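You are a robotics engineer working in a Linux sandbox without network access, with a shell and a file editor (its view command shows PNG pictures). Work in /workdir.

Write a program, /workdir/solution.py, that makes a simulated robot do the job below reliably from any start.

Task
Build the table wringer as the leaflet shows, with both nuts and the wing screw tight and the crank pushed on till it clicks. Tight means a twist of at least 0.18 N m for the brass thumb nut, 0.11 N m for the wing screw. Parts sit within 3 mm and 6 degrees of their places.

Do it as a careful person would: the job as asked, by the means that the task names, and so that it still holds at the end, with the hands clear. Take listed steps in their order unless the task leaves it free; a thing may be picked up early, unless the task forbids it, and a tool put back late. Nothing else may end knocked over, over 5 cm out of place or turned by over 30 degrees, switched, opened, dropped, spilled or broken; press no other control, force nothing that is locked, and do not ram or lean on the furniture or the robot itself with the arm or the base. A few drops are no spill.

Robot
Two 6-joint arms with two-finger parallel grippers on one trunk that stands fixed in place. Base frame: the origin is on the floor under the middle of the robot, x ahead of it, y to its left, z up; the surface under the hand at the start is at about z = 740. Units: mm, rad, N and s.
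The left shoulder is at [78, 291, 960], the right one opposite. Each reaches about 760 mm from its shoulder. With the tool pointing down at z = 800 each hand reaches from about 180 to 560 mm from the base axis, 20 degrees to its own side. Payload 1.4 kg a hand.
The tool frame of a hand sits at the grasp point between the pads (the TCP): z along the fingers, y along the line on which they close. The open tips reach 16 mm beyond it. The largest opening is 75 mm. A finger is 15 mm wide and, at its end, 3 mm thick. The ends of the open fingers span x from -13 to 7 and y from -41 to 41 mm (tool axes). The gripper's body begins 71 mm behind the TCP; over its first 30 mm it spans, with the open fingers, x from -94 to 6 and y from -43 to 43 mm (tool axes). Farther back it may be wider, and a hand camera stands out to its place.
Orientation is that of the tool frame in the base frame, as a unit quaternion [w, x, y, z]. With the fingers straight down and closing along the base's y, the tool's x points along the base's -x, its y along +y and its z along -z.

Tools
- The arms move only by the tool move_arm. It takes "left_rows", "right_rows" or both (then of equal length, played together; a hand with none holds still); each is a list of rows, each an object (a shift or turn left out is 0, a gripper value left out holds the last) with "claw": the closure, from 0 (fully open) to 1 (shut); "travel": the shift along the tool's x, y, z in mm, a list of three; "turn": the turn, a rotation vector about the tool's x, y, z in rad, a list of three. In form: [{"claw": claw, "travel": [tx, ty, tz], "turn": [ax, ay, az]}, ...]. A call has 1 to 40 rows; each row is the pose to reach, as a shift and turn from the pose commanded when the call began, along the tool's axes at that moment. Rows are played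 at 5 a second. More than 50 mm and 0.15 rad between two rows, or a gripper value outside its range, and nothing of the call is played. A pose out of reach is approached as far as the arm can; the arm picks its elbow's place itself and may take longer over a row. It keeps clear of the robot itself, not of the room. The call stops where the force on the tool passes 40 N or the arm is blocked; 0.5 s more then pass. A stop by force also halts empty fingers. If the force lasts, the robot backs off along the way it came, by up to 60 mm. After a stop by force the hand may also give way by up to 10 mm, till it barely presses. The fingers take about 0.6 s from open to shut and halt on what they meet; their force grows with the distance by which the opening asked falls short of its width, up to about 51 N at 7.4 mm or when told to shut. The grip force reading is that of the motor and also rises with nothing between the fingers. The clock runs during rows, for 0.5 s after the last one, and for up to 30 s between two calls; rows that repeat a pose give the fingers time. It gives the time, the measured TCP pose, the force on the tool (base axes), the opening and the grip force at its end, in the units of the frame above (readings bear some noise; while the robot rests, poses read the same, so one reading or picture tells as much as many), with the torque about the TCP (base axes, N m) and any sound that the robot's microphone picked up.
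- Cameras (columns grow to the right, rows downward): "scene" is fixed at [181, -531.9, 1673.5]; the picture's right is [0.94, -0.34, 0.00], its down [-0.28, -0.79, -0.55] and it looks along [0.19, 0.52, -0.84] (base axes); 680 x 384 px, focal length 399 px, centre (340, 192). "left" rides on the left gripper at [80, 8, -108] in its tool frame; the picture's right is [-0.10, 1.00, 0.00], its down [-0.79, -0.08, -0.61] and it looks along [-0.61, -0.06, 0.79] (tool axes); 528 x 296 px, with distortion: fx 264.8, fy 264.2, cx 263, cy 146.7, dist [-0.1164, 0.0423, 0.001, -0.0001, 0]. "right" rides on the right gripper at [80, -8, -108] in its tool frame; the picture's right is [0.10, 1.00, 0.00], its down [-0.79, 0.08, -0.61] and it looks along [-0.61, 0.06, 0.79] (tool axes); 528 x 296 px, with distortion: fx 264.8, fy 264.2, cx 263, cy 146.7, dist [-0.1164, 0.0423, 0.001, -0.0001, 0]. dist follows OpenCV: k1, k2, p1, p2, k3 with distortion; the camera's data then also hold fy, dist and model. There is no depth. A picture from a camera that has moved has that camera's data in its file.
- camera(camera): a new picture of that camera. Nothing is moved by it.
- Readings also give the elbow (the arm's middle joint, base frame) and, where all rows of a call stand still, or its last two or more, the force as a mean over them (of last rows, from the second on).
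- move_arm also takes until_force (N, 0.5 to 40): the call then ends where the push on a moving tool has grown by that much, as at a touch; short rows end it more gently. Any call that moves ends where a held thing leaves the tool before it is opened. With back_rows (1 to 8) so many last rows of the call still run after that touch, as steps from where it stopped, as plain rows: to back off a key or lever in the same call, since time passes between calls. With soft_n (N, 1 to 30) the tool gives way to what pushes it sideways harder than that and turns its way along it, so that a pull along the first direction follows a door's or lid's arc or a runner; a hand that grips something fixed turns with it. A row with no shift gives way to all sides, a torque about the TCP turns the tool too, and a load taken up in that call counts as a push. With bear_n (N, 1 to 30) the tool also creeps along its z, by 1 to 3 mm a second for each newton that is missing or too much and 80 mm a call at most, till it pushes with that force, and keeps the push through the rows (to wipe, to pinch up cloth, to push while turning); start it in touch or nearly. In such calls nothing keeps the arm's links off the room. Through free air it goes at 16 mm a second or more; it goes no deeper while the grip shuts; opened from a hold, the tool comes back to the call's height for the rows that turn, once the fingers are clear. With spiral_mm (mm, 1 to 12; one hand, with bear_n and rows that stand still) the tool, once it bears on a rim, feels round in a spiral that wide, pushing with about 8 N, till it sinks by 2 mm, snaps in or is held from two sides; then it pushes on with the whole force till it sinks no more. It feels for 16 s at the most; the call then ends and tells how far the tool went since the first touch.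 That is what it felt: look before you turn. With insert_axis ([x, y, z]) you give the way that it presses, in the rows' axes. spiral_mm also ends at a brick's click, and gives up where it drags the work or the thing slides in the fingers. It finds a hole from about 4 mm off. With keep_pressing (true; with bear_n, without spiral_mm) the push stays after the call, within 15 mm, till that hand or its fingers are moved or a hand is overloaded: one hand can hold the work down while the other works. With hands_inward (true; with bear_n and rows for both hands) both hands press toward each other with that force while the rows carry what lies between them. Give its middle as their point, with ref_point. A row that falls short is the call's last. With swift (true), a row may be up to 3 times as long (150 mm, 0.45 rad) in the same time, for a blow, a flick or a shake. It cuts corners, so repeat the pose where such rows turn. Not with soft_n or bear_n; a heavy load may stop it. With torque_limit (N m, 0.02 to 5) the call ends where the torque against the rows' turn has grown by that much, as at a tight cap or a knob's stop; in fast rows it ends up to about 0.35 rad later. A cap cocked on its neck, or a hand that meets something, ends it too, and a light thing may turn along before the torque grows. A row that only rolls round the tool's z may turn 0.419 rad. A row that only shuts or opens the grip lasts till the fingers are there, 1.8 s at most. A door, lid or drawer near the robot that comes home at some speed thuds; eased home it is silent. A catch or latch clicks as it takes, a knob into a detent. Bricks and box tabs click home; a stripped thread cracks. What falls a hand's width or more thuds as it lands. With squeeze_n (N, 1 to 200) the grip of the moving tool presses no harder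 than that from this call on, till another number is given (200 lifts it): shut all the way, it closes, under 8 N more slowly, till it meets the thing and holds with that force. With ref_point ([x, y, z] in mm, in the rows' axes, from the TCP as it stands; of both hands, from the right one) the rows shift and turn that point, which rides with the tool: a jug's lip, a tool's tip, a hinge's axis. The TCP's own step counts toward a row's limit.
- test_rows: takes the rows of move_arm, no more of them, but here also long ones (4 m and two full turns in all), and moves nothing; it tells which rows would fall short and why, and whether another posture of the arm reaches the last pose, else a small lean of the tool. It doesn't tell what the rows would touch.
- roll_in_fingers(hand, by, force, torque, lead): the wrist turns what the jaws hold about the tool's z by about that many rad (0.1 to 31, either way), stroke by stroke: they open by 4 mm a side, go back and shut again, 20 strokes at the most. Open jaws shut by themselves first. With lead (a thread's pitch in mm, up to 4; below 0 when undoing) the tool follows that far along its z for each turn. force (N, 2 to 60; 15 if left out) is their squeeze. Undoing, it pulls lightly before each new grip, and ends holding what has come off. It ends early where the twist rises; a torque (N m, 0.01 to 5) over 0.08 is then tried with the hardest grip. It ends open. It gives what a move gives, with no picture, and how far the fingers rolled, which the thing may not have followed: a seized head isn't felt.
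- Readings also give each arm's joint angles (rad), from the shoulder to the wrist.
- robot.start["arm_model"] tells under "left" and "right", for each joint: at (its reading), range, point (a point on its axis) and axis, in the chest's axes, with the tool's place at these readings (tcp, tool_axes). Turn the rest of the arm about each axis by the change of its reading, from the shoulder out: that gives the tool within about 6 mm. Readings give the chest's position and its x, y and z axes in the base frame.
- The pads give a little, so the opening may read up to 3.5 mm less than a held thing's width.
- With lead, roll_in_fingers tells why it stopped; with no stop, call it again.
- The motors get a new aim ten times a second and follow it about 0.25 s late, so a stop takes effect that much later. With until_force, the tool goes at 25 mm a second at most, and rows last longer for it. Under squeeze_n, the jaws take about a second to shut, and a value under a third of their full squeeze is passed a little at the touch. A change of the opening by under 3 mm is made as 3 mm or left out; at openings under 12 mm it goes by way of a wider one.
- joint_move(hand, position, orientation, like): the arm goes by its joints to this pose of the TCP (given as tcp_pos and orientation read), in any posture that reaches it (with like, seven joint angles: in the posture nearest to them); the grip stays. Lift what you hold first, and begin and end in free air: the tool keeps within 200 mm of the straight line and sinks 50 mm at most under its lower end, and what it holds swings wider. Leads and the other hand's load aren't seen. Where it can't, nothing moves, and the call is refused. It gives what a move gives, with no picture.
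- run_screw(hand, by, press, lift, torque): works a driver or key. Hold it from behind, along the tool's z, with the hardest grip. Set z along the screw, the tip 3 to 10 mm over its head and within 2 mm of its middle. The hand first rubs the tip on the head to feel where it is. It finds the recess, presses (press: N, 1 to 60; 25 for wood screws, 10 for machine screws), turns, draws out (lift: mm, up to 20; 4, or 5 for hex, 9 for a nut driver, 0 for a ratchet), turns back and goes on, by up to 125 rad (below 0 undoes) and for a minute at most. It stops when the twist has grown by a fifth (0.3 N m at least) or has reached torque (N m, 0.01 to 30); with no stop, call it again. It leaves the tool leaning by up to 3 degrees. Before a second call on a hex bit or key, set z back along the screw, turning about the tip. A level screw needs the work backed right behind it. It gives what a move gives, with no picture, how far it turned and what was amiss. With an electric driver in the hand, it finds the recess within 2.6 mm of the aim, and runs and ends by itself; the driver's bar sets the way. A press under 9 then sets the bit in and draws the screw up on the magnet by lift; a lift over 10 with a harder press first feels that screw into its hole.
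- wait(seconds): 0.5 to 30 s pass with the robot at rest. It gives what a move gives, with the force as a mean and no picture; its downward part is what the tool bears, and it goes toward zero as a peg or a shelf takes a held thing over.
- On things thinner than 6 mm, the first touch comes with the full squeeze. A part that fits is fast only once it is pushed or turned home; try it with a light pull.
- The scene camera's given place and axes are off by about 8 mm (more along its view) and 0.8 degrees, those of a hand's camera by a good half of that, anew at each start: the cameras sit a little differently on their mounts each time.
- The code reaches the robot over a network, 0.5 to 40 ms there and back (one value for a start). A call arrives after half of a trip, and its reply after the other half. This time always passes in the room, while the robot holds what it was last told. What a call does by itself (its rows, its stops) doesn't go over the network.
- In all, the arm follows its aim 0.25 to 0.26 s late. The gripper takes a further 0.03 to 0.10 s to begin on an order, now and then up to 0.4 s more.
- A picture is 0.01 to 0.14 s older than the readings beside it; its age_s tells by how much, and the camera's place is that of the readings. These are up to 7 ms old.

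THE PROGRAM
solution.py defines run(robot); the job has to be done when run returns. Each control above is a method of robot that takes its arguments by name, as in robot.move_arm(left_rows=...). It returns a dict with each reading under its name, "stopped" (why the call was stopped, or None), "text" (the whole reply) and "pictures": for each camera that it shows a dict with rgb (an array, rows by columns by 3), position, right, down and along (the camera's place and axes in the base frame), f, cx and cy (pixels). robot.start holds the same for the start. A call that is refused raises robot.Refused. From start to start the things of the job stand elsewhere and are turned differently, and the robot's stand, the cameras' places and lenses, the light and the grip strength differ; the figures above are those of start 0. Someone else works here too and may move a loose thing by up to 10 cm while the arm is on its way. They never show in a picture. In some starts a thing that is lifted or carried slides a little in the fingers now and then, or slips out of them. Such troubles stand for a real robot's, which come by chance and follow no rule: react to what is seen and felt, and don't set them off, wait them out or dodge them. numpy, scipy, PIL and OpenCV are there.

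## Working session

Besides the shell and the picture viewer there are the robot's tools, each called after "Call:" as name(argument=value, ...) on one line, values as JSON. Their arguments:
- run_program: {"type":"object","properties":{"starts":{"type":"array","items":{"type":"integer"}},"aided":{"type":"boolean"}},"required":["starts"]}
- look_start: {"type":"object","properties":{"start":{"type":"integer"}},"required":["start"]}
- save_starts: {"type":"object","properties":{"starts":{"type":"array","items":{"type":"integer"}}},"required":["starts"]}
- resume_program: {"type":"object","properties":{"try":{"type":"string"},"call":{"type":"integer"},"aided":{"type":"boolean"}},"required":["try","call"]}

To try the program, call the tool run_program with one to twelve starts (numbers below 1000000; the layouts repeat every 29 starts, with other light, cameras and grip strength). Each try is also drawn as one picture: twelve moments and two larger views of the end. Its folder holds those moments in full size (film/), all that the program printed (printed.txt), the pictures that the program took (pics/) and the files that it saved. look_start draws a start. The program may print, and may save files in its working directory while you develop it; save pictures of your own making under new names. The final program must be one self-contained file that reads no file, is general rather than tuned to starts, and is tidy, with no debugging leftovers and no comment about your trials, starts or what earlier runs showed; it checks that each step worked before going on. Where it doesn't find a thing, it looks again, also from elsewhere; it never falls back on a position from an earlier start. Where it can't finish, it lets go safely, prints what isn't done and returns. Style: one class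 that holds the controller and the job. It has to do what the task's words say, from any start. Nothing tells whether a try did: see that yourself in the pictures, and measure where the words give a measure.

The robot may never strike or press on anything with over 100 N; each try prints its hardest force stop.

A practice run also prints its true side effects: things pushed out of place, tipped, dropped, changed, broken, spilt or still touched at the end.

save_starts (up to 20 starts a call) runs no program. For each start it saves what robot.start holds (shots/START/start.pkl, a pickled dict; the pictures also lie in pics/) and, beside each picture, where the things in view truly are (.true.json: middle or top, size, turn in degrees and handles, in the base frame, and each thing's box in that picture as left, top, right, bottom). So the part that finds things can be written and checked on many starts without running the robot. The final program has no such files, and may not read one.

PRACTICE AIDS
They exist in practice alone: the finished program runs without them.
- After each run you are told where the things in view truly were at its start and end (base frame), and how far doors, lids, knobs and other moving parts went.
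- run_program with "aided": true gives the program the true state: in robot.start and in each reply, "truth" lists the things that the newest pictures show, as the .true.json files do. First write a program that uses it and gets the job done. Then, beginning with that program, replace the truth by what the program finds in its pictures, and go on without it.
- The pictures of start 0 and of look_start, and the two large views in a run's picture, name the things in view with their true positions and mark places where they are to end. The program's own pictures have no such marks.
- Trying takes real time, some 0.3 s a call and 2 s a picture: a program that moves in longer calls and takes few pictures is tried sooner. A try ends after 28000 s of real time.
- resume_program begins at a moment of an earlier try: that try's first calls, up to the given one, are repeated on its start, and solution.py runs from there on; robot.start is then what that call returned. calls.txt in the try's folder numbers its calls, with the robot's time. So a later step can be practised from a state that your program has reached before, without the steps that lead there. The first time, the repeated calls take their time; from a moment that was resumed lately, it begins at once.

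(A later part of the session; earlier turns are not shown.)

```bash
cd /workdir; cat src/i_motion.py src/j_plan.py
```

```text
    # -- moving: an order is a pose as the motors read it, all other poses are true ones --------

    def call(self, control, **arguments):
        try:
            self.reply = getattr(self.robot, control)(**arguments)
        except self.robot.Refused as refusal:
            raise Setback(f"a move was refused: {refusal}") from None
        self.clicked |= any(sound in str(self.reply.get("heard")) for sound in ("click", "snap"))
        return self.reply

    def reading(self, hand):
        T = shift(self.reply[hand + "_tcp_pos"])
        T[:3, :3] = Rotation.from_quat(np.roll(self.reply[hand + "_orientation"], -1)).as_matrix()
        return T

    def width(self, hand):
        return self.reply[hand + "_width"]

    def truly(self, hand, order):
        return true_tool(hand, inverse(hand, order)[0], self.errors[hand])

    def tool(self, hand):
        return self.truly(hand, self.reading(hand))

    def aim(self, hand, T, rounds=3):
        """The order that brings the tool to a pose."""
        order = T
        for _ in range(rounds):
            q = inverse(hand, order)[0]
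            order = T @ inv(true_tool(hand, q, self.errors[hand])) @ forward(hand, q)
        return order

    def posture(self, hand, T):
        """The angles that a pose needs, and how far they stay from their limits, as read and truly."""
        q, margin = inverse(hand, self.aim(hand, T, 1))
        return q, np.minimum(margin, (JOINT_LIMITS - abs(q + self.errors[hand][OFFSET])).min(-1))

    def reach(self, hand, T):
        return self.posture(hand, T)[1]

    def play(self, hand, orders, opening=None, hold=2, **options):
        """Plays orders as rows; tells whether they ran to their end.

        A row that falls a little short ends a call, and the next call goes on from there."""
        orders = list(orders) + [orders[-1]] * hold
        for _ in range(24):
            steps = untwist(inv(self.order[hand]) @ np.array(orders[:40])).round(6)
            count = int(np.argmax(np.r_[norm(steps[:, 3:]) > 2.3, True]))
            rows = [{"travel": v[:3].tolist(), "turn": v[3:].tolist()} for v in steps[:count]]
            if opening is not None:
                self.opening[hand] = opening
                rows[0]["claw"] = float(1 - opening / OPEN)
            if self.call("move_arm", **{hand + "_rows": rows}, **options)["stopped"]:
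                break
            short = re.search(r"\(row (\d+):.*?short by ([\d.]+) mm and ([\d.]+) rad", self.reply["text"])
            count, mm, rad = map(float, short.groups()) if short else (count, 0, 0)
            last, orders = orders[int(count) - 1], orders[int(count):]
            miss = untwist(inv(last) @ self.reading(hand))
            shares = np.minimum((mm, rad) / (norm(miss.reshape(2, 3)) + 1e-6), 1)
            self.order[hand] = last @ twist(miss * shares.repeat(3))
            if mm > 30 or rad > 0.3 or norm(miss[:3]) > 60:
                break
            if short:
                orders = self.line(self.order[hand], [T for T in orders if not np.allclose(T, last)], 48)
            if not orders:
                return True
        self.order[hand] = self.reading(hand)
        if "passed its limit" in str(self.reply["stopped"]):
            self.jolted.add(hand)
        if self.load[hand] and "left the tool" in str(self.reply["stopped"]):
            self.lose(hand)
        return False

    def halted(self, hand):
        self.jolted.add(hand)
        return Setback(f"the {hand} hand was stopped: {self.reply['stopped'] or 'it falls short'}")

    def lose(self, hand):
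        """Notes that a thing has fallen from the fingers."""
        thing = self.load[hand]
        thing.pose, thing.hand, thing.lost = self.tool(hand) @ thing.held, None, True
        self.load[hand] = None
        raise Setback(f"the {thing.kind} slipped from the fingers")

    def line(self, start, orders, step):
        """Rows from one order through others, at most `step` apart."""
        rows = [start]
        for order, mm in zip(orders, np.broadcast_to(step, len(orders))):
            v = untwist(inv(rows[-1]) @ order)
            count = max(norm(v[:3]) / mm, norm(v[3:]) / min(0.11, mm / 120), 1)
            rows += list(between(rows[-1], order, int(np.ceil(count))))
        return rows[1:]

    def move(self, hand, poses, step=25.0, **options):
        """Goes straight through one or more poses."""
        orders = self.aim(hand, np.reshape(poses, (-1, 4, 4)))
        return self.play(hand, self.line(self.order[hand], orders, step), **options)

    def settle(self, hand):
        """In free air the reading tells where the order truly leads."""
        reading = self.reading(hand)
        near = norm((reading - self.order[hand])[:3, 3]) < 7
        self.order[hand] = between(self.order[hand], reading, 2)[0] if near else reading

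    def relax(self, hand):
        """Takes the strain out of an arm that holds something fixed."""
        self.play(hand, self.line(self.order[hand], [shift(0, 0, -1) @ self.reading(hand)], 6))

    def set_fingers(self, hand, opening, **options):
        self.play(hand, [self.order[hand]], float(np.clip(opening, 0, OPEN)), hold=1, **options)

    def look(self, hand):
        pic = picture(self.robot.camera(camera=hand)["pictures"][hand])
        pic.hand, pic.q = hand, inverse(hand, pic.given @ inv(self.given[hand]))[0]
        pic.hidden = hand_mask(pic, self.mount[hand], self.width(hand))
        return pic

    # -- clearance and paths --------------------------------------------------------------------

    def balls(self, hand, tools, opening):
        """The centres (for each tool pose) and the radii of the balls round a hand and its arm."""
        own, frames = hand_balls(hand, round(opening)), links(hand, inverse(hand, tools)[0])
        arm = np.stack([apply(frames[link], centre) for link, centre, _ in ARM_BALLS], -2)
        return (np.concatenate([apply(tools, own[:, :3]), arm], -2),
                np.r_[own[:, 3], [radius for *_, radius in ARM_BALLS]])

    def gaps(self, points, but=()):
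        """How far points (in groups) are from the things on the table."""
        gap = np.full(points.shape[:-1], FAR)
        low, high = points.min(-2), points.max(-2)
        for thing in self.things:
            if thing.hand or thing.lost or any(thing is other for other in but):
                continue
            corners = apply(thing.pose, thing.model.corners)
            a, b = corners.min(0) - FAR, corners.max(0) + FAR
            rows = np.flatnonzero(((high > a) & (low < b)).all(-1))
            i, j = np.nonzero(((points[rows] > a) & (points[rows] < b)).all(-1))
            near = rows[i], j
            gap[near] = np.minimum(gap[near], distance(thing.model, apply(inv(thing.pose), points[near])))
        return gap

    def clearance(self, hand, tools, opening, but=(), load=None, alone=False):
        """The least gap round the hand, and what it holds, at each of a stack of poses."""
        centres, radii = self.balls(hand, tools, opening)
        if load:
            centres = np.concatenate([centres, apply(tools @ load.held, skin(load.kind))], 1)
            radii = np.r_[radii, np.zeros(len(skin(load.kind)))]
        x, y, z = np.moveaxis(centres, -1, 0)
        body = np.min([np.maximum(np.maximum(x - 173, z - 872), abs(y) - 500), np.hypot(x - 30, y) - 70,
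                       np.maximum(np.hypot(x - 60, abs(y) - 300) - 75, z - 1040)], 0)
        camera = apply(inv(links(hand, inverse(hand, tools)[0])[0]) @ tools, (87, 0, -117))
        floor = (z - np.minimum(radii, 13)).min(1) - TABLE
        gap = np.min([(self.gaps(centres, but) - radii).min(1), 3 * (body - radii).min(1),
                      2 * (norm(camera[:, :2]) - 65), floor + 5 * np.clip(floor - 1, 0, 1)], 0)
        if alone:
            return gap
        others, sizes = self.balls(OTHER[hand], self.tool(OTHER[hand]), OPEN)
        others = others[sizes > 20][None, :, None] - centres[:, None, radii > 20]
        return np.minimum(gap, (norm(others) - 115).min((1, 2)))

    def route(self, hand, goal, wanted):
        """Rows on a clear way to a pose, or None. Two trees of paths grow till they meet.

        Away from both ends the gap has to grow to the one wanted, the faster the wider that is."""
        load = self.load[hand]
        opening = self.width(hand) if load else self.opening[hand]
        ends = np.array([self.truly(hand, self.order[hand]), goal])
        room = self.clearance(hand, ends, opening, load=load)
        q = inverse(hand, np.array([self.order[hand], self.aim(hand, goal)]))[0]
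        start, end = np.clip(q, -JOINT_LIMITS, JOINT_LIMITS)

        def extend(a, b):
            q = np.linspace(a, b, int(joint_span(a, b) / 18) + 2)[1:]
            tools = true_tool(hand, q, self.errors[hand])
            gap = self.clearance(hand, tools, opening, load=load)
            away = norm(tools[:, None, :3, 3] - ends[:, :3, 3])
            clear = gap >= np.minimum((np.minimum(room, 12) - 2 + wanted / 50 * away).min(1), wanted)
            return Record(q=q[:np.argmin(np.r_[clear, False])], gap=gap, whole=clear.all())

        trees, path = ([[start]], [[end]]), [start, end] if extend(start, end).whole else None
        for turn, target in enumerate(self.postures(hand, start, end) if path is None else ()):
            for tree in trees[::1 - 2 * (turn % 2)]:
                chain = tree[np.argmin(joint_span(np.array([c[-1] for c in tree]), target))]
                grown = extend(chain[-1], target)
                if not len(grown.q):
                    break
                target = grown.q[-1 if grown.whole else len(grown.q) * 2 // 3]
                tree.append(chain + [target])
            else:
                if grown.whole:
                    path = trees[0][-1] + trees[1][-1][-2::-1]
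                    break
        if path is None:
            return None
        for _ in range(24 * (len(path) > 2)):
            i, j = sorted(self.random.choice(len(path) - 1, 2, replace=False))
            a, b = (path[k] + (path[k + 1] - path[k]) * self.random.random() for k in (i, j))
            if extend(a, b).whole:
                path = path[:i + 1] + [a, b] + path[j + 1:]
        q = np.concatenate([[start]] + [np.linspace(a, b, int(joint_span(a, b) / 12) + 2)[1:]
                                        for a, b in zip(path, path[1:])])
        return self.pace(hand, q, self.clearance(hand, true_tool(hand, q, self.errors[hand]),
                                                 opening, load=load))

    def postures(self, hand, start, end, count=300):
        """Random joint angles above the way between two postures, the first ones near to it."""
        share = np.clip(self.random.uniform(-0.4, 1.4, (count, 1)), 0, 1)
        spread = np.minimum(0.4 + np.arange(count) / 80, 1.6)[:, None]
        noise = self.random.normal(size=(count, 6)) * spread * (40, 40, 0, 0.2, 0.2, 0.35)
        noise[:, 2] = self.random.uniform(20, 260, count)
        q = inverse(hand, shift(noise[:, :3]) @ forward(hand, start + share * (end - start))
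                    @ twist(noise * (0, 0, 0, 1, 1, 1)))[0]
        q[:, 3] = np.minimum(q[:, 3], 1.45 - max(self.errors[hand][3], 0))
        return q[self.reach(hand, true_tool(hand, q, self.errors[hand])) > 0.05]

    @staticmethod
    def pace(hand, q, gap):
        """Spreads rows over a path of joint angles, the closer the less room there is."""
        tools = forward(hand, q)
        v = untwist(inv(tools[:-1]) @ tools[1:])
        step = np.clip(1.3 * np.minimum(gap[1:], gap[:-1]), 12, 44)
        rows = np.r_[0, np.cumsum(np.maximum(norm(v[:, :3]) / step, norm(v[:, 3:]) / 0.1) + 1e-6)]
        at = np.linspace(0, rows[-1], int(rows[-1]) + 2)[1:]
        return forward(hand, np.stack([np.interp(at, rows, joint) for joint in q.T], 1))

    def travel(self, hand, goal, opening=None):
        """Goes to a pose in free air; the other hand makes room first."""
        if norm(self.reading(OTHER[hand])[:3, 3] - PARKED[OTHER[hand]][:3, 3]) > 60:
            self.go(OTHER[hand], PARKED[OTHER[hand]])
        self.go(hand, goal, opening)

    def roomy(self, hand, tool, openings):
        """The nearest pose at or above a pose where the fingers have room to change their opening."""
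        stops = np.array([tool] + [self.raised(hand, tool, mm) for mm in (15, 30, 45, 65)])
        room = np.min([self.clearance(hand, stops, w) for w in np.linspace(*openings, 7)], 0)
        best = np.argmax(np.where(self.reach(hand, stops) > 0.01, np.minimum(room, 8), -FAR))
        return stops[best] if best else tool

    def go(self, hand, goal, opening=None):
        """The fingers narrow as the hand sets out, and widen as it arrives."""
        stop, narrow = goal, None if opening is None else min(opening, self.opening[hand])
        if narrow != opening:
            stop = self.roomy(hand, goal, (narrow, opening))
        elif opening is not None:
            here = self.truly(hand, self.order[hand])
            start = self.roomy(hand, here, (self.opening[hand], opening))
            if start is not here:
                self.move(hand, start, 12, hold=0)
            self.opening[hand] = opening
        for wanted in (22, 13, 6):
            rows = self.route(hand, stop, wanted)
            if rows is not None:
                break
        else:
            raise Setback(f"the {hand} hand finds no clear way")
        if not self.play(hand, self.line(self.order[hand], rows, 48), narrow, 2 * (narrow == opening)):
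            raise self.halted(hand)
        if narrow != opening:
            self.set_fingers(hand, opening)
        if stop is not goal:
            self.move(hand, goal, 12)

    # -- choosing grips, and ways to bring a part from one place to another ---------------------

    @staticmethod
    def resting(thing, pose, cost=0.0):
        """A place from which a thing is lifted, or on which it is set down."""
        poses = pose @ ALIKE.get(thing.kind, HALF_TURNS)
        return Record(pose=pose, poses=poses, ends=poses, cost=cost, costs=np.zeros(len(poses)),
                      way=np.outer((0, 15, 35, 55), (0, 0, 1)), slack=10, allowed=True, finesse=0, wary=False)

    def source(self, thing):
        """The place where a thing is now, on the table or in the frame."""
        place = self.resting(thing, thing.pose)
        if thing.seat:
            rise = np.linspace(0, thing.seat.free - self.height(thing), 6)
            place.way, place.slack = np.outer(rise, self.frame.pose[:3, :3] @ thing.seat.axis), 6
        elif min(norm((thing.pose[:3, 3] - shoulder(hand))[:2]) for hand in HANDS) > 560:
            place.way = place.way[:3]
        return place

    def seating(self, spot, wary=False):
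        """The place of a part in the frame; a wary hand also seeks a good view of the frame."""
        pose, axis = self.frame.pose @ spot.pose, self.frame.pose[:3, :3] @ spot.axis
        swings = np.arange(-90, 91, 10) * DEG
        turns = {"screw": ANY_TURN, "crank": spin("x", swings)}.get(
            spot.kind, ALIKE.get(spot.kind, HALF_TURNS))
        k, drop = grid(range(len(turns)), spot.drops)
        ends = pose @ turns[k]
        way = np.outer(np.linspace(0, spot.free, int(spot.free / 18) + 2), axis)
        allowed = abs(GRIPS["screw"].tilts) <= 50 if spot.kind == "screw" else True
        return Record(pose=pose, poses=shift(np.outer(drop, axis)) @ ends, ends=ends, cost=0.0,
                      costs=4 * swings[k] ** 2 if spot.kind == "crank" else drop / 45, way=way,
                      slack=6, allowed=allowed, finesse=5, wary=wary and spot.kind != "crank")

    @staticmethod
    def backed(tools, mm):
        """Tool poses drawn back upward, as far as that is square to the fingers' closing."""
        across = tools[..., :3, 1]
        return shift(mm * unit((0, 0, 1) - across * across[..., 2:])) @ tools

    def raised(self, hand, tool, mm):
        """A tool pose drawn back upward; where the arm can't keep its attitude, it leans outward."""
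        tool = self.backed(tool, mm)
        tips = apply(tool, (0, 0, 16))
        axis = np.cross(unit((tips - shoulder(hand)) * (1, 1, 0)), (0, 0, 1))
        leaning = about(tips, twist(np.outer(np.arange(0, 36, 5) * DEG, np.r_[0, 0, 0, axis]))) @ tool
        return leaning[np.argmax(np.minimum(self.reach(hand, leaning), 0.05))]

    def poor_view(self, hand, tools):
        """A cost for tool poses from which the camera sees little of the frame, or sees it flatly."""
        x, y, z = np.moveaxis(apply(inv(tools @ self.mount[hand]) @ self.frame.pose, LANDMARKS), -1, 0)
        seen = (abs(x) < z) & (abs(y) < 0.55 * z) & (y < np.maximum(abs(x) - 0.15 * z, 0))
        tilt = -np.arcsin(tools[..., 2, 0]) / DEG
        return 2.5 * np.maximum(1 - seen.mean(-1) / 0.35, 0) + 2.5 * (np.maximum(tilt - 5, 0) / 25) ** 2

    def shunned(self, hand, tools):
        """A cost for tool poses like those at which something has gone wrong before."""
        cost = np.zeros(tools.shape[:-2])
        for tool in self.mishaps[hand]:
            miss = tools - tool
            cost += 3 * np.maximum(1 - norm(miss[..., :3, 3]) / 60 - norm(norm(miss[..., :3, :3])) / 1.2, 0)
        return cost

    def rate(self, thing, place, exact=True):
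        """Finds what each grip costs at a place, for each hand, and in which of its poses."""
        grip, kept = GRIPS[thing.kind], (thing.pose, thing.hand)
        thing.pose, thing.hand = place.pose, None
        drop = norm(place.poses[:, :3, 3] - place.ends[:, :3, 3])[:, None]
        share = np.maximum(1 - drop / np.maximum(norm(place.way), 1e-6), 0)
        tools = (shift(share[..., None] * place.way) @ place.poses[:, None])[:, None] @ grip.poses[:, None]
        costs = []
        for hand in HANDS:
            ends = np.stack([tools[:, :, 0], tools[:, :, -1], self.backed(tools[:, :, 0], 35)])
            q, margin = self.posture(hand, ends)
            margin, bend = margin.min(0), q[..., 2].min(0) - FOREARM_BEND
            cost = np.where((margin > 0.01) & place.allowed, place.costs[:, None] + grip.costs / 2
                            + 2 * np.maximum(1 - margin / 0.2, 0) ** 2 + POOR * (margin < 0.04)
                            + place.finesse * np.maximum(1 - bend / 0.95, 0) ** 1.5
                            + self.shunned(hand, tools[:, :, 0]), np.inf)
            if place.wary:
                cost[cost < np.inf] += self.poor_view(hand, tools[cost < np.inf, -2])
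            if exact:
                self.add_clearance(hand, thing, tools, cost, grip.width + place.slack)
            else:
                low = apply(tools[:, :, 0], hand_balls(hand, round(grip.width))[::3, :3])[..., 2].min(-1)
                cost[low < TABLE + 2] = np.inf
            costs.append(cost)
        thing.pose, thing.hand = kept
        place.rated, place.best, place.exact = np.min(costs, 1), np.argmin(costs, 1), exact
        return place

    def add_clearance(self, hand, thing, tools, cost, opening):
        """Adds a cost for lack of room, wherever that may decide between the poses of a grip."""
        done = np.zeros(cost.shape, bool)
        while True:
            best = cost.argmin(0), np.arange(cost.shape[1])
            todo = ~done[best] & np.isfinite(cost[best])
            if not todo.any():
                return
            pick = best[0][todo], best[1][todo]
            paths = np.concatenate([tools[pick], *(self.backed(tools[pick][:, :1], mm)
                                                   for mm in (15, 35))], 1)
            gap = self.clearance(hand, paths[:, 0], opening, [thing], alone=True)
            gap[self.clearance(hand, paths[:, 0], opening, alone=True) < 1] = -FAR
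            clear = gap > -0.5
            if clear.any():
                rest = self.clearance(hand, paths[clear, 1:].reshape(-1, 4, 4), opening, [thing], alone=True)
                gap[clear] = np.minimum(gap[clear], rest.reshape(clear.sum(), -1).min(1))
            cost[pick] += np.where(gap > -0.5, 3 * np.maximum(1 - gap / 7, 0) ** 2 + POOR * (gap < 1.5), np.inf)
            done[pick] = True

    def pick_cost(self, thing):
        return self.rate(thing, self.source(thing)).rated.min()

    def rough_holds(self, thing, hand):
        """The better rough holds of a hand on a thing, each as its cost, the hand and its pose."""
        holds, found = TUGS[thing.kind], []
        tools = thing.pose @ inv(LYING.get(thing.kind, np.eye(4))) @ holds.poses
        margin = self.reach(hand, np.stack([tools, self.backed(tools, 35)])).min(0)
        costs = holds.costs + 3 * np.maximum(1 - margin / 0.12, 0) ** 2 + self.shunned(hand, tools)
        order = np.argsort(np.where(margin > 0.01, costs, np.inf))[:(margin > 0.01).sum()]
        for chunk in np.array_split(order, len(order) // 150 + 1):
            if len(chunk) and len(found) < 80:
                gaps = np.min([self.clearance(hand, self.backed(tools[chunk], mm), holds.width, alone=True)
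                               for mm in (0, 15, 35)], 0)
                found += [(costs[k] + 3 * max(1 - gap / 7, 0) ** 2, hand, tools[k])
                          for k, gap in zip(chunk, gaps) if gap > 1]
        return found

    def tug_ways(self, thing, hand, tool, lift):
        """The better shifts along the table that a roughly held thing has room for."""
        length, heading = grid(np.arange(30, 241, 30), np.arange(24) * 15 * DEG)
        ways = np.c_[length * np.cos(heading), length * np.sin(heading), 0 * length]
        steps = shift(ways[:, None] * np.r_[1:9, 8][:, None] / 8 + np.outer(np.arange(9) < 8, (0, 0, lift)))
        points = apply(thing.pose, skin(thing.kind, 16))
        room = self.gaps(apply(steps, points).reshape(-1, len(points), 3), [thing]).min(1).reshape(-1, 9)
        now, away = self.gaps(points[None], [thing]).min(), norm(steps[..., :3, 3])
        good = (room > np.minimum(now - 2 + away / 10, 18)).all(1) & (room[:, -1] > 15)
        good &= apply_planes(self.table, apply(steps[:, -1], points)).max(1) < -10
        good &= self.reach(hand, steps @ tool).min(1) > 0.01
        spans = norm(apply(steps[:, -1] @ thing.pose, thing.model.middle)[:, :2] - shoulder(hand)[:2])
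        wish = np.maximum(abs(spans - 370) - 90, 0) / 25 + length / 150 - np.minimum(room[:, -1], 45) / 30
        wish += self.shunned(hand, steps[:, -1] @ tool) + lift / 18
        order, found = np.argsort(np.where(good, wish, np.inf))[:good.sum()], []
        for k in order:
            if len(found) < 12:
                gap = self.clearance(hand, steps[k] @ tool, TUGS[thing.kind].width, [thing], alone=True)
                if (gap > np.minimum(away[k] / 10, 6)).all():
                    found.append(Record(cost=wish[k], way=ways[k], up=np.array([0, 0, lift])))
        return found

    def rough_hold(self, thing):
        """The best rough hold by which a thing can be moved, with its ways; None if there is none."""
        if thing.kind not in TUGS or thing.seat:
            return None
        holds, tried = [hold for hand in HANDS for hold in self.rough_holds(thing, hand)], []
        for _, hand, tool in sorted(holds, key=lambda hold: hold[0]):
            if len(tried) < 5 and all(norm((tool - other)[:3, :3].ravel()) > 0.3 for other in tried):
                tried.append(tool)
                ways = [way for lift in ((0,) if thing.model.radius > 70 else (7, 55))
                        for way in self.tug_ways(thing, hand, tool, lift)]
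                if ways:
                    return Record(hand=hand, tool=tool, ways=ways)
        return None

    def handy(self, thing):
        """Whether a hand can get hold of a thing in some way."""
        return np.isfinite(self.pick_cost(thing)) or self.rough_hold(thing) is not None

    def cost_there(self, thing, way):
        """What picking a thing up would cost once it has been shifted."""
        kept, thing.pose = thing.pose, shift(way) @ thing.pose
        cost, thing.pose = self.pick_cost(thing), kept
        return cost

    def free_spots(self, thing, keep_clear=(), room=22, spacing=30):
        """Poses on the table where a thing has room, with the room that it has there."""
        folds = FOLDS.get(thing.kind, 2)
        turns = np.arange(0, 2 * np.pi / folds - 0.01, spacing * DEG) if folds else [0]
        x, y, yaw = grid(np.arange(190, 640, spacing), np.arange(-600, 601, spacing), turns)
        lying = FLIPPED_CRANK if thing.pose[2, 2] < -0.9 else LYING.get(thing.kind, np.eye(4))
        poses = flat(x, y, yaw) @ shift(-apply(lying, thing.model.middle) * (1, 1, 0)) @ lying
        points = apply(lying, skin(thing.kind, 20)) * (1, 1, 0) + (0, 0, 8)
        points = apply(poses @ inv(lying), np.unique(points.round(), axis=0))
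        gap = np.minimum(self.gaps(points, [thing]), 10 - apply_planes(self.table, points)).min(1)
        for frames, zone in keep_clear:
            for frame in frames:
                gap = np.minimum(gap, outside(apply(inv(frame), points), zone).min(1) - 5)
        return poses[gap > room], gap[gap > room]

    def perches(self, thing):
        """Places on top of the screw's holder, where a finger can get under a board's edge."""
        poses = self.all_of("holder")[0].pose @ spin("z", np.arange(4) * 90 * DEG) @ shift(0, 12, 37.5)
        gaps = self.gaps(apply(poses, thing.model.points[::8]), [thing] + self.all_of("holder"))
        return [self.resting(thing, pose, 0.5) for pose in poses[gaps.min(1) > 10]]

    def stopovers(self, thing, room=22, spacing=30):
        """Places on which a thing may be set down to be gripped anew."""
        poses, gap = self.free_spots(thing, (), room, spacing)
        xy = apply(poses, thing.model.middle)[:, :2]
        spans = np.array([norm(xy - shoulder(hand)[:2]) for hand in HANDS])
        places, taken, toll = [], np.zeros(len(poses), bool), 0.5 if self.movable(thing) else POOR / 2
        for wish in (spans.max(0), abs(spans[0] - 330), spans.max(0), abs(spans[1] - 330)) * 3:
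            if not taken.all():
                k = np.argmin(np.where(taken, np.inf, wish - 2 * np.minimum(gap, 45)))
                here = (norm(xy - xy[k]) < 1) & ~taken
                places += [self.resting(thing, pose, toll + max(22 - size, 0) / 4)
                           for pose, size in zip(poses[here], gap[here])]
                taken |= norm(xy - xy[k]) < 50
        return places + (self.perches(thing) if thing.kind == "board" else [])

    def chain(self, thing, places):
        """The cheapest way from the first of some places to the second: its cost and its legs."""
        while True:
            rated = np.array([place.rated.ravel() + place.cost for place in places])
            legs = rated[:, None] + rated + 2
            costs, before = dijkstra(legs.min(-1), indices=0, return_predecessors=True)
            if before[1] < 0:
                return np.inf, []
            chain = [1]
            while chain[0]:
                chain.insert(0, before[chain[0]])
            if all(places[k].exact for k in chain):
                break
            for k in chain:
                if not places[k].exact:
                    self.rate(thing, places[k])
        found = []
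        for a, b in zip(chain, chain[1:]):
            side, k = np.unravel_index(legs[a, b].argmin(), places[a].rated.shape)
            found.append(Record(hand=HANDS[side], grip=GRIPS[thing.kind].poses[k], cost=legs[a, b].min(),
                                start=places[a], first=places[a].best[side, k],
                                end=places[b], last=places[b].best[side, k]))
        return costs[1], found

    def plan(self, thing, goal, direct=False):
        """The legs (hand, grip, from, to) that bring a thing to a place at the least cost."""
        places = [self.rate(thing, self.source(thing)), self.rate(thing, goal)]
        if not np.isfinite(goal.rated).any():
            raise Setback(f"the place of the {thing.kind} is out of reach")
        cost, legs = self.chain(thing, places)
        for enough, room, spacing in () if direct else ((4.6 + goal.wary, 22, 30), (2 * POOR, 9, 15)):
            if cost > enough:
                places += [self.rate(thing, place, False) for place in self.stopovers(thing, room, spacing)]
                cost, legs = self.chain(thing, places)
        if not legs:
            raise Setback(f"no grips lead the {thing.kind} to its place")
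        return legs
```

```bash
cd /workdir; cat src/k_survey.py src/l_hands.py
```

```text
    # -- looking round --------------------------------------------------------------------------

    def learn_cameras(self):
        """Finds how each camera sits on its hand, from pictures of the fingers."""
        rows = {}
        for hand in HANDS:
            goal = pointing(hand, *VIEWS[0])
            steps = untwist(inv(self.order[hand]) @ between(self.order[hand], goal, 12))
            rows[hand + "_rows"] = [{"travel": v[:3].tolist(), "turn": v[3:].tolist()} for v in steps]
            self.order[hand] = goal
        self.call("move_arm", **rows)
        shots = {hand: [] for hand in HANDS}
        for opening in (50, 25, 5):
            rows = [{"claw": 1 - opening / OPEN}] * 2
            self.call("move_arm", left_rows=rows, right_rows=rows)
            for hand in HANDS:
                pic = picture(self.robot.camera(camera=hand)["pictures"][hand])
                shots[hand].append((pic, self.width(hand), inv(self.reading(hand)) @ pic.given))
                self.opening[hand] = opening
        for hand in HANDS:
            given = np.array([shot[2] for shot in shots[hand]])
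            self.given[hand] = given[0] @ twist(np.median(untwist(inv(given[0]) @ given), 0))
            self.mount[hand] = fit_mount(hand, [shot[:2] for shot in shots[hand]])[0]
            self.lens[hand] = shots[hand][0][0]

    def survey(self):
        """Finds the frame and all the other things."""
        pics = []
        for aside in (0, -45):
            for hand in HANDS:
                for x, y, *rest in VIEWS:
                    self.go(hand, pointing(hand, x, y + aside, *rest))
                    pics.append(self.look(hand))
                self.go(hand, PARKED[hand])
            if self.find_frame(pics):
                break
        else:
            raise Setback("the frame is not to be seen")
        self.find_leaflet(pics)
        self.collect(pics)
        self.comb(np.exp(-((CELLS[:, 1] - self.frame.pose[1, 3] + 100) / 520) ** 4), pics, 14)
        self.table = np.array([self.table_edge(pics, side * DEG) for side in (90, 180, 270)])

    def table_edge(self, pics, side):
        """The first straight step in colour beyond the things on one side, as a plane."""
        corners = np.concatenate([apply(t.pose, t.model.corners) for t in self.things])
        turns = spin("z", side + np.arange(-4, 5) * DEG)
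        local = apply(inv(turns), corners[corners[:, 0] < 650])
        out = local[..., 0].max(1)[:, None] + np.arange(-16, 320, 4)
        lengthwise = np.linspace(local[4, :, 1].min(), local[4, :, 1].max(), 16)
        points = np.stack(np.broadcast_arrays(out[..., None], lengthwise, TABLE), -1)
        steps = []
        for pic in pics:
            seen = apply(inv(self.eye(pic)) @ turns[:, None], points)
            tone = np.log(sample(pic.rgb, project(pic, seen)) + 8)
            tone[~in_view(pic, seen)] = np.nan
            steps.append(tone[:, 4:] - tone[:, :-4])
        steps = np.ma.masked_invalid(np.concatenate(steps, 2))
        size = np.ma.median(abs(steps).max(-1), 2).filled(0) * (steps.count(2)[..., 0] > 8)
        first = np.argmax(size.max(0) > 0.22)
        size = (size * (size > 0.22))[:, first:first + 14]
        k, far = np.unravel_index(size.argmax(), size.shape)
        return np.r_[turns[k, :2, 0], 12 - out[k, first + far + 2]]

    def find_frame(self, pics):
        """Takes in the frame; tells whether the pictures show it."""
        model, found = SHAPES["frame"], []
        for pic in pics:
            for pose in self.guesses(pic, self.free_pixels(pic), "frame", np.eye(4), []):
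                fit = fit_edges(pic, model, inv(self.eye(pic)) @ pose,
                                np.diag([225] * 3 + [0.0025, 0.0025, 0.01]), reaches=(8, 5, 3, 2.5))
                found.append(((fit.share - 0.7) * fit.count, pose, pic))
        found = sorted((f for f in found if f[0] > 0), key=lambda f: -f[0])
        if not found:
            return False
        self.frame = self.add_thing("frame", found[0][1], (25, 0.12))
        left = list({id(pic): pic for pic in [f[2] for f in found] + pics}.values())
        for rounds in range(2):
            left = [pic for pic in left if not self.locate(pic, self.frame, 0.65).good]
            self.face(self.frame, pics)
        return True

    def find_leaflet(self, pics):
        """The leaflet leans behind the things, facing the robot; its white face gives it away."""
        x, y = grid(np.arange(540, 900, 10), np.arange(-450, 560, 14))
        up, across = grid(np.r_[-0.12, -0.05, 0.03:1:0.13, 1.08], np.r_[-250, -224, -200:201:40, 224, 250])
        signs = np.where((abs(up - 0.5) < 0.5) & (abs(across) < 211), 1, -1)
        poses, votes = flat(x, y, 0), 0
        for pic in pics:
            white = self.free_pixels(pic) * ((pic.odds["paper"] > 0.3) - np.float32(0.25))
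            seen = apply(inv(self.eye(pic)) @ poses, np.c_[150 * up, across, 5 + 260 * up])
            votes += (sample(white, project(pic, seen)) * in_view(pic, seen)) @ signs
        leaflet = self.add_thing("leaflet", poses[votes.argmax()], (10, 0.05))
        for pic in pics:
            self.measure(pic, leaflet, least=0.6)

    def face(self, thing, pics):
        """Turns a thing end for end if the pictures agree better with that."""
        poses, votes = thing.pose @ HALF_TURNS, np.zeros(2)
        for pic, k in product(pics, (0, 1)):
            fit = fit_edges(pic, thing.model, inv(self.eye(pic)) @ poses[k],
                            np.diag([1] * 3 + [1e-4] * 3), self.occluders(pic, thing), reaches=(2.5,))
            if fit.count:
                telling = abs(distance(thing.model, apply(HALF_TURNS[1], fit.edges.points))) > 2
                votes[k] += (fit.edges.found - 0.5) @ (fit.edges.weights * telling)
        thing.pose, thing.unsure = poses[votes.argmax()], np.ptp(votes) < 12

    def tell_ends(self, roller):
        """Takes more pictures till it is plain at which end of a roller its long shaft is."""
        ends, pics = apply(roller.pose, [(126, 0, 0), (-126, 0, 0)]), []
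        while roller.unsure and len(pics) < 4:
            pics.append(self.look_at(ends))
            self.anchor(pics[-1])
            self.locate(pics[-1], roller)
            self.face(roller, pics)
        roller.unsure = False

    def missing(self, group):
        counts = {kind: count - sum(t.kind == kind and not t.lost for t in self.things)
                  for kind, count in group.items()}
        return {kind: count for kind, count in counts.items() if count > 0}

    def collect(self, pics):
        """Takes in those of the missing things that these pictures show."""
        for thorough, group in product((False, True) if len(pics) > 1 else (True,), GROUPS):
            wanted = self.missing(group)
            for kind, pose in self.find(wanted, pics, thorough) if wanted else ():
                thing = next((t for t in self.things if t.kind == kind and t.lost), None)
                thing = thing or self.add_thing(kind, pose)
                thing.pose, thing.lost, thing.seat = pose, False, None
                self.doubt(thing, 6, 0.08)
                for pic in pics:
                    self.locate(pic, thing, 0.7)
                if kind == "wooden roller":
                    self.face(thing, pics)
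        rollers = [t for t in self.things if "roller" in t.kind]
        if len(rollers) == 2 and not self.all_of("cradle"):
            x, y, _ = (rollers[0].pose[:3, 3] + rollers[1].pose[:3, 3]) / 2
            cradle = self.add_thing("cradle", flat(x, y, yaw_of(rollers[0].pose)), (4, 0.03))
            for pic in pics:
                self.locate(pic, cradle, 0.6)
            for roller in rollers:
                x, y, z = apply(inv(cradle.pose), roller.pose[:3, 3])
                turn = np.pi * (abs(yaw_of(inv(cradle.pose) @ roller.pose)) > 1.5)
                roller.pose = cradle.pose @ shift(x, 41 * np.sign(y), z) @ spin("z", turn)
                self.doubt(roller, 2, 0.02)

    def all_of(self, kind):
        return [thing for thing in self.things if thing.kind == kind]

    def sight(self, hand, eyes, points, exact=True):
        """How closely cameras at these poses see each of some points; 0 where it is hidden."""
        lens = self.lens[hand]
        lens.hidden = hand_mask(lens, self.mount[hand], self.opening[hand])
        seen = apply(inv(eyes), points)
        inner = (abs(project(lens, seen) - lens.centre) < lens.centre - 22).all(-1)
        steep = np.clip((eyes[:, 2:3, 3] - points[:, 2]) / norm(seen) / 0.7, 0.2, 1)
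        near = (np.minimum(260 / norm(seen), 1.3) * steep) ** 2 * (in_view(lens, seen) & inner)
        screens = [(SHELF, np.eye(4))] + [(thing.model, inv(thing.pose)) for thing in self.things
                                          if not (thing.hand or thing.lost) and thing.model.radius > 60]
        for (eye, row), (model, back) in product(zip(eyes, near), screens) if exact else ():
            if row.any():
                start, shown = apply(back, eye[:3, 3]), np.flatnonzero(row)
                rays = apply(back, points[shown]) - start
                row[shown] *= (1 - cast(model, start, rays)[0]) * norm(rays) < 3
        return near

    def viewpoint(self, points, weights, hands=HANDS):
        """The hand and the pose from which some points are seen best."""
        best, count = (0, None, None), 500
        for hand in hands:
            targets = points[self.random.choice(len(points), count, p=weights / weights.sum())]
            yaw, tilt, lean, away = self.random.uniform((-2, -0.3, -0.4, 190), (2, 0.9, 0.4, 380),
                                                        (count, 4)).T
            heading = np.arctan2(*(targets - shoulder(hand))[:, 1::-1].T)
            turns = (spin("z", heading) @ spin("y", -tilt) @ spin("x", lean) @ spin("z", yaw) @ DOWN)
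            line = self.mount[hand][:3, 3] + np.outer(away, (-0.42, 0, 0.91))
            tools = shift(targets) @ turns @ shift(-line)
            tools = tools[self.reach(hand, tools) > 0.12]
            effort = 1 + norm(tools[:, :3, 3] - self.tool(hand)[:3, 3]) / 1500
            merit = self.sight(hand, tools @ self.mount[hand], points, False) @ weights / effort
            order = np.argsort(-merit)[:60]
            if len(order):
                order = order[self.clearance(hand, tools[order], self.opening[hand], alone=True) > 22][:16]
            for k in order:
                merit = self.sight(hand, tools[[k]] @ self.mount[hand], points)[0] @ weights / effort[k]
                best = max(best, (merit, hand, tools[k]), key=lambda b: b[0])
        return best[1:]

    def look_at(self, points, hands=HANDS):
        """Takes a picture of some points from a good place."""
        for _ in range(5):
            hand, tool = self.viewpoint(points, np.ones(len(points)), hands)
            if hand:
                self.travel(hand, tool, 5)
                return self.look(hand)
        raise Setback("no camera can be brought to where it is needed")

    def comb(self, weights, pics, tries):
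        """Takes more pictures of the likely cells of the table till no part is missing."""
        def discount(pic):
            weights[:] *= np.exp(-2.5 * self.sight(pic.hand, self.eye(pic)[None], CELLS)[0])

        weights *= self.gaps(CELLS[None])[0] > 8
        for pic in pics:
            discount(pic)
        for _ in range(tries):
            if not any(map(self.missing, GROUPS)):
                return
            hand, tool = self.viewpoint(CELLS, weights)
            if hand:
                with suppress(Setback):
                    self.travel(hand, tool, 5)
                pics = pics[-16:] + [self.look(hand)]
                self.anchor(pics[-1])
                self.collect(pics[-1:])
                discount(pics[-1])

    def anchor(self, pic):
        """Corrects the arm's errors by the frame and its beam; tells whether either shows."""
        marks = [self.frame] + [thing for thing in self.all_of("beam") if thing.seat]
        fits = [self.locate(pic, thing, 0.6) for thing in marks]
        if not any(fit.good for fit in fits) and sum(fit.count for fit in fits) > 60:
            self.shake(pic.hand, 0.6 * DEG)
            fits = [self.locate(pic, thing, 0.65) for thing in marks]
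        return any(fit.good for fit in fits)

    def misplaced(self, pic):
        """Whether much of the frame should show in a picture, and does not."""
        fit = self.measure(pic, self.frame)
        return fit.count > 120 and fit.share < 0.3

    # -- picking up and putting down ------------------------------------------------------------

    def approach(self, hand, target, tolerance=1.2, tries=3, step=4.0):
        """Goes slowly to a pose, and makes up for what the readings say is missing."""
        if not self.move(hand, target, step, hold=1):
            raise self.halted(hand)
        for _ in range(tries):
            miss = target[:3, 3] - self.tool(hand)[:3, 3]
            if norm(miss) < tolerance:
                break
            self.play(hand, [shift(0.6 * miss * min(1, 4 / norm(miss))) @ self.order[hand]], hold=1)
        if norm((target - self.tool(hand))[:3, 3]) > 10:
            self.mishaps[hand].append(target)
            self.move(hand, self.backed(self.tool(hand), 20), 8)
            raise Setback(f"the {hand} hand does not get to where it was sent")

    def pick(self, thing, leg):
        hand, width = leg.hand, GRIPS[thing.kind].width
        turn = inv(leg.start.pose) @ leg.start.poses[leg.first]

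        def target():
            return thing.pose @ turn @ leg.grip

        openings = np.minimum(width + np.array([24, 17, 10, 7]), OPEN)
        room = [self.clearance(hand, np.array([target(), self.backed(target(), 20)]), w, [thing]).min()
                for w in openings]
        opening = openings[np.argmax(np.minimum(room, 5))]
        self.travel(hand, self.backed(target(), 40), opening)
        self.find_again(thing, hand)
        self.move(hand, self.backed(target(), 16), 12, hold=0)
        self.approach(hand, target(), 1.8, 2)
        self.set_fingers(hand, 0)
        if not width - 4.5 < self.width(hand) < width + 2.5:
            self.set_fingers(hand, opening)
            self.move(hand, self.backed(target(), 40), 10)
            self.doubt(thing, 12, 0.15)
            self.mishaps[hand].append(target())
            raise Setback(f"the grip on the {thing.kind} missed")
        held = inv(self.tool(hand)) @ thing.pose @ turn
        slip = untwist(held @ leg.grip) * (1, 0, 1, 0, 1, 0)
        thing.held = thing.gripped = twist(slip) @ inv(leg.grip)
        if not thing.seat:
            thing.home = self.resting(thing, thing.pose)
        thing.hand, thing.seat, thing.grip, self.load[hand] = hand, None, leg.grip, thing
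        self.move(hand, shift(leg.start.way[1:]) @ target(), [8] + [20] * (len(leg.start.way) - 2))
        fit = self.check_load(hand, self.look(hand))
        if fit.share < 0.4 and fit.count > 40 and thing.model.radius > 70:
            self.move(hand, self.raised(hand, self.tool(hand), 25), 8)
            if self.check_load(hand, self.look(hand)).share < 0.4:
                raise Setback(f"the {thing.kind} can't be made out in the fingers")

    def tug(self, thing, hold):
        """Brings a thing that has no proper grip to a better place, by a rough hold."""
        hand, opening, grip = hold.hand, TUGS[thing.kind].width, inv(thing.pose) @ hold.tool
        best = min(hold.ways, key=lambda way: way.cost + min(self.cost_there(thing, way.way), 8))
        self.travel(hand, self.backed(hold.tool, 35), opening)
        self.find_again(thing, hand)
        tool = thing.pose @ grip
        self.move(hand, self.backed(tool, 14), 12, hold=0)
        self.approach(hand, tool, 1.8, 2)
        self.mishaps[hand].append(tool)
        if thing.kind in FLAT_THINGS:
            tool = shift(0, 0, -21) @ tool
        else:
            self.set_fingers(hand, 0, squeeze_n=20)
        if self.width(hand) > 0.6 or thing.kind == "pan":
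            self.move(hand, shift([best.up, best.way + best.up, best.way]) @ tool, (6, 8, 6))
            thing.pose = shift(best.way) @ thing.pose
        self.set_fingers(hand, opening, squeeze_n=200)
        self.move(hand, self.backed(self.tool(hand), np.array([[15], [70]])), (6, 15))
        thing.lost = True
        self.collect([self.look(hand)])
        self.recover()

    def find_again(self, thing, hand):
        """Measures the thing that a hand is about to take; failing that, from elsewhere."""
        self.settle(hand)
        self.loosen(thing, 1.5, 1.5 / thing.model.radius)
        fit = self.locate(self.look(hand), thing, 0.65, insist=True)
        if not fit.good:
            here, opening = self.truly(hand, self.order[hand]), self.opening[hand]
            pic = self.look_at(apply(thing.pose, thing.model.points), [hand])
            fit = self.locate(pic, thing, 0.65, insist=True)
            self.travel(hand, here, opening)
            self.settle(hand)
        if not fit.good:
            thing.lost = True
            raise Setback(f"the {thing.kind} is not where it was")

    def check_load(self, hand, pic):
        """Finds how the thing sits in the fingers; tells whether it could be made out."""
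        thing, back, others = self.load[hand], inv(self.mount[hand]), self.occluders(pic, self.load[hand])
        J = untwist(inv(thing.gripped) @ twist(1e-4 * np.eye(6)) @ thing.gripped).T / 1e-4
        spread = J @ np.diag(np.array([1.5, 0.3, 1.2, 0.012, 0.04, 0.012]) ** 2) @ J.T + thing.model.slack
        fit = fit_edges(pic, thing.model, back @ thing.gripped, spread, others, back @ thing.held,
                        (5, 3, 2.5))
        for scale in (1, 2):
            if fit.share < 0.85 - 0.1 * scale:
                x, z, turn = grid(np.arange(-9, 9.1, 1.5), np.arange(-4.5, 15.1, 1.5),
                                  np.arange(-15, 15.1, 1.5) * scale / np.clip(thing.model.radius, 40, 60))
                slides = inv(thing.held) @ shift(x, 0, z) @ about((0, 0, 8), spin("y", turn)) @ thing.held
                other = seek(pic, thing.model, back @ thing.held, slides, spread, others)
                if other.share > max(fit.share + 0.15, 0.74):
                    fit, thing.gripped = other, self.mount[hand] @ other.T
        if fit.share > 0.6:
            thing.held = self.mount[hand] @ fit.T
        return fit

    def let_go(self, hand, pose, slack, doubt=(2.0, 0.03)):
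        """Opens the fingers and draws back; the thing is then expected at a pose."""
        thing = self.load[hand]
        self.set_fingers(hand, self.width(hand) + slack + 2)
        thing.pose, thing.hand, self.load[hand] = pose, None, None
        self.doubt(thing, *doubt)
        tool = self.truly(hand, self.order[hand])
        self.move(hand, [self.backed(tool, 14), self.backed(tool, 38)], [6, 15], hold=1)
        self.settle(hand)

    def set_down(self, thing, place, pose):
        """Lays a thing down level; one that has turned too far in the fingers, on its lowest edge."""
        hand = thing.hand
        self.travel(hand, shift(place.way[-1]) @ pose @ thing.grip)
        self.settle(hand)
        self.check_load(hand, self.look(hand))
        target = pose @ inv(thing.held)
        if not self.feasible(hand, np.array([target, self.backed(target, 35)]), 0.01):
            target = pose @ thing.grip
            low = [apply(T, thing.model.corners)[:, 2].min() for T in (pose, target @ thing.held)]
            target = shift(0, 0, max(low[0] - low[1], 0)) @ target
        if not self.move(hand, shift(0, 0, 12) @ target, 12, hold=0):
            raise self.halted(hand)
        self.move(hand, shift(0, 0, -1) @ target, 4, hold=1)
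        self.let_go(hand, place.pose, 10, (3, 0.05))
        self.locate(self.look(hand), thing)

    def feasible(self, hand, tools, margin=0.04):
        """Whether a hand, as it is, can take all of some poses."""
        return (self.reach(hand, tools).min() > margin
                and self.clearance(hand, tools, self.width(hand), alone=True).min() > 0)

    def put_back(self, thing):
        """Sets a thing down where it was taken from, or else on any place that the grip allows."""
        for place in [thing.home] + self.stopovers(thing):
            for pose in place.poses:
                if self.feasible(thing.hand, shift(place.way) @ pose @ thing.grip):
                    return self.set_down(thing, place, pose)
        raise Setback(f"there is no place to put down the {thing.kind}")
```

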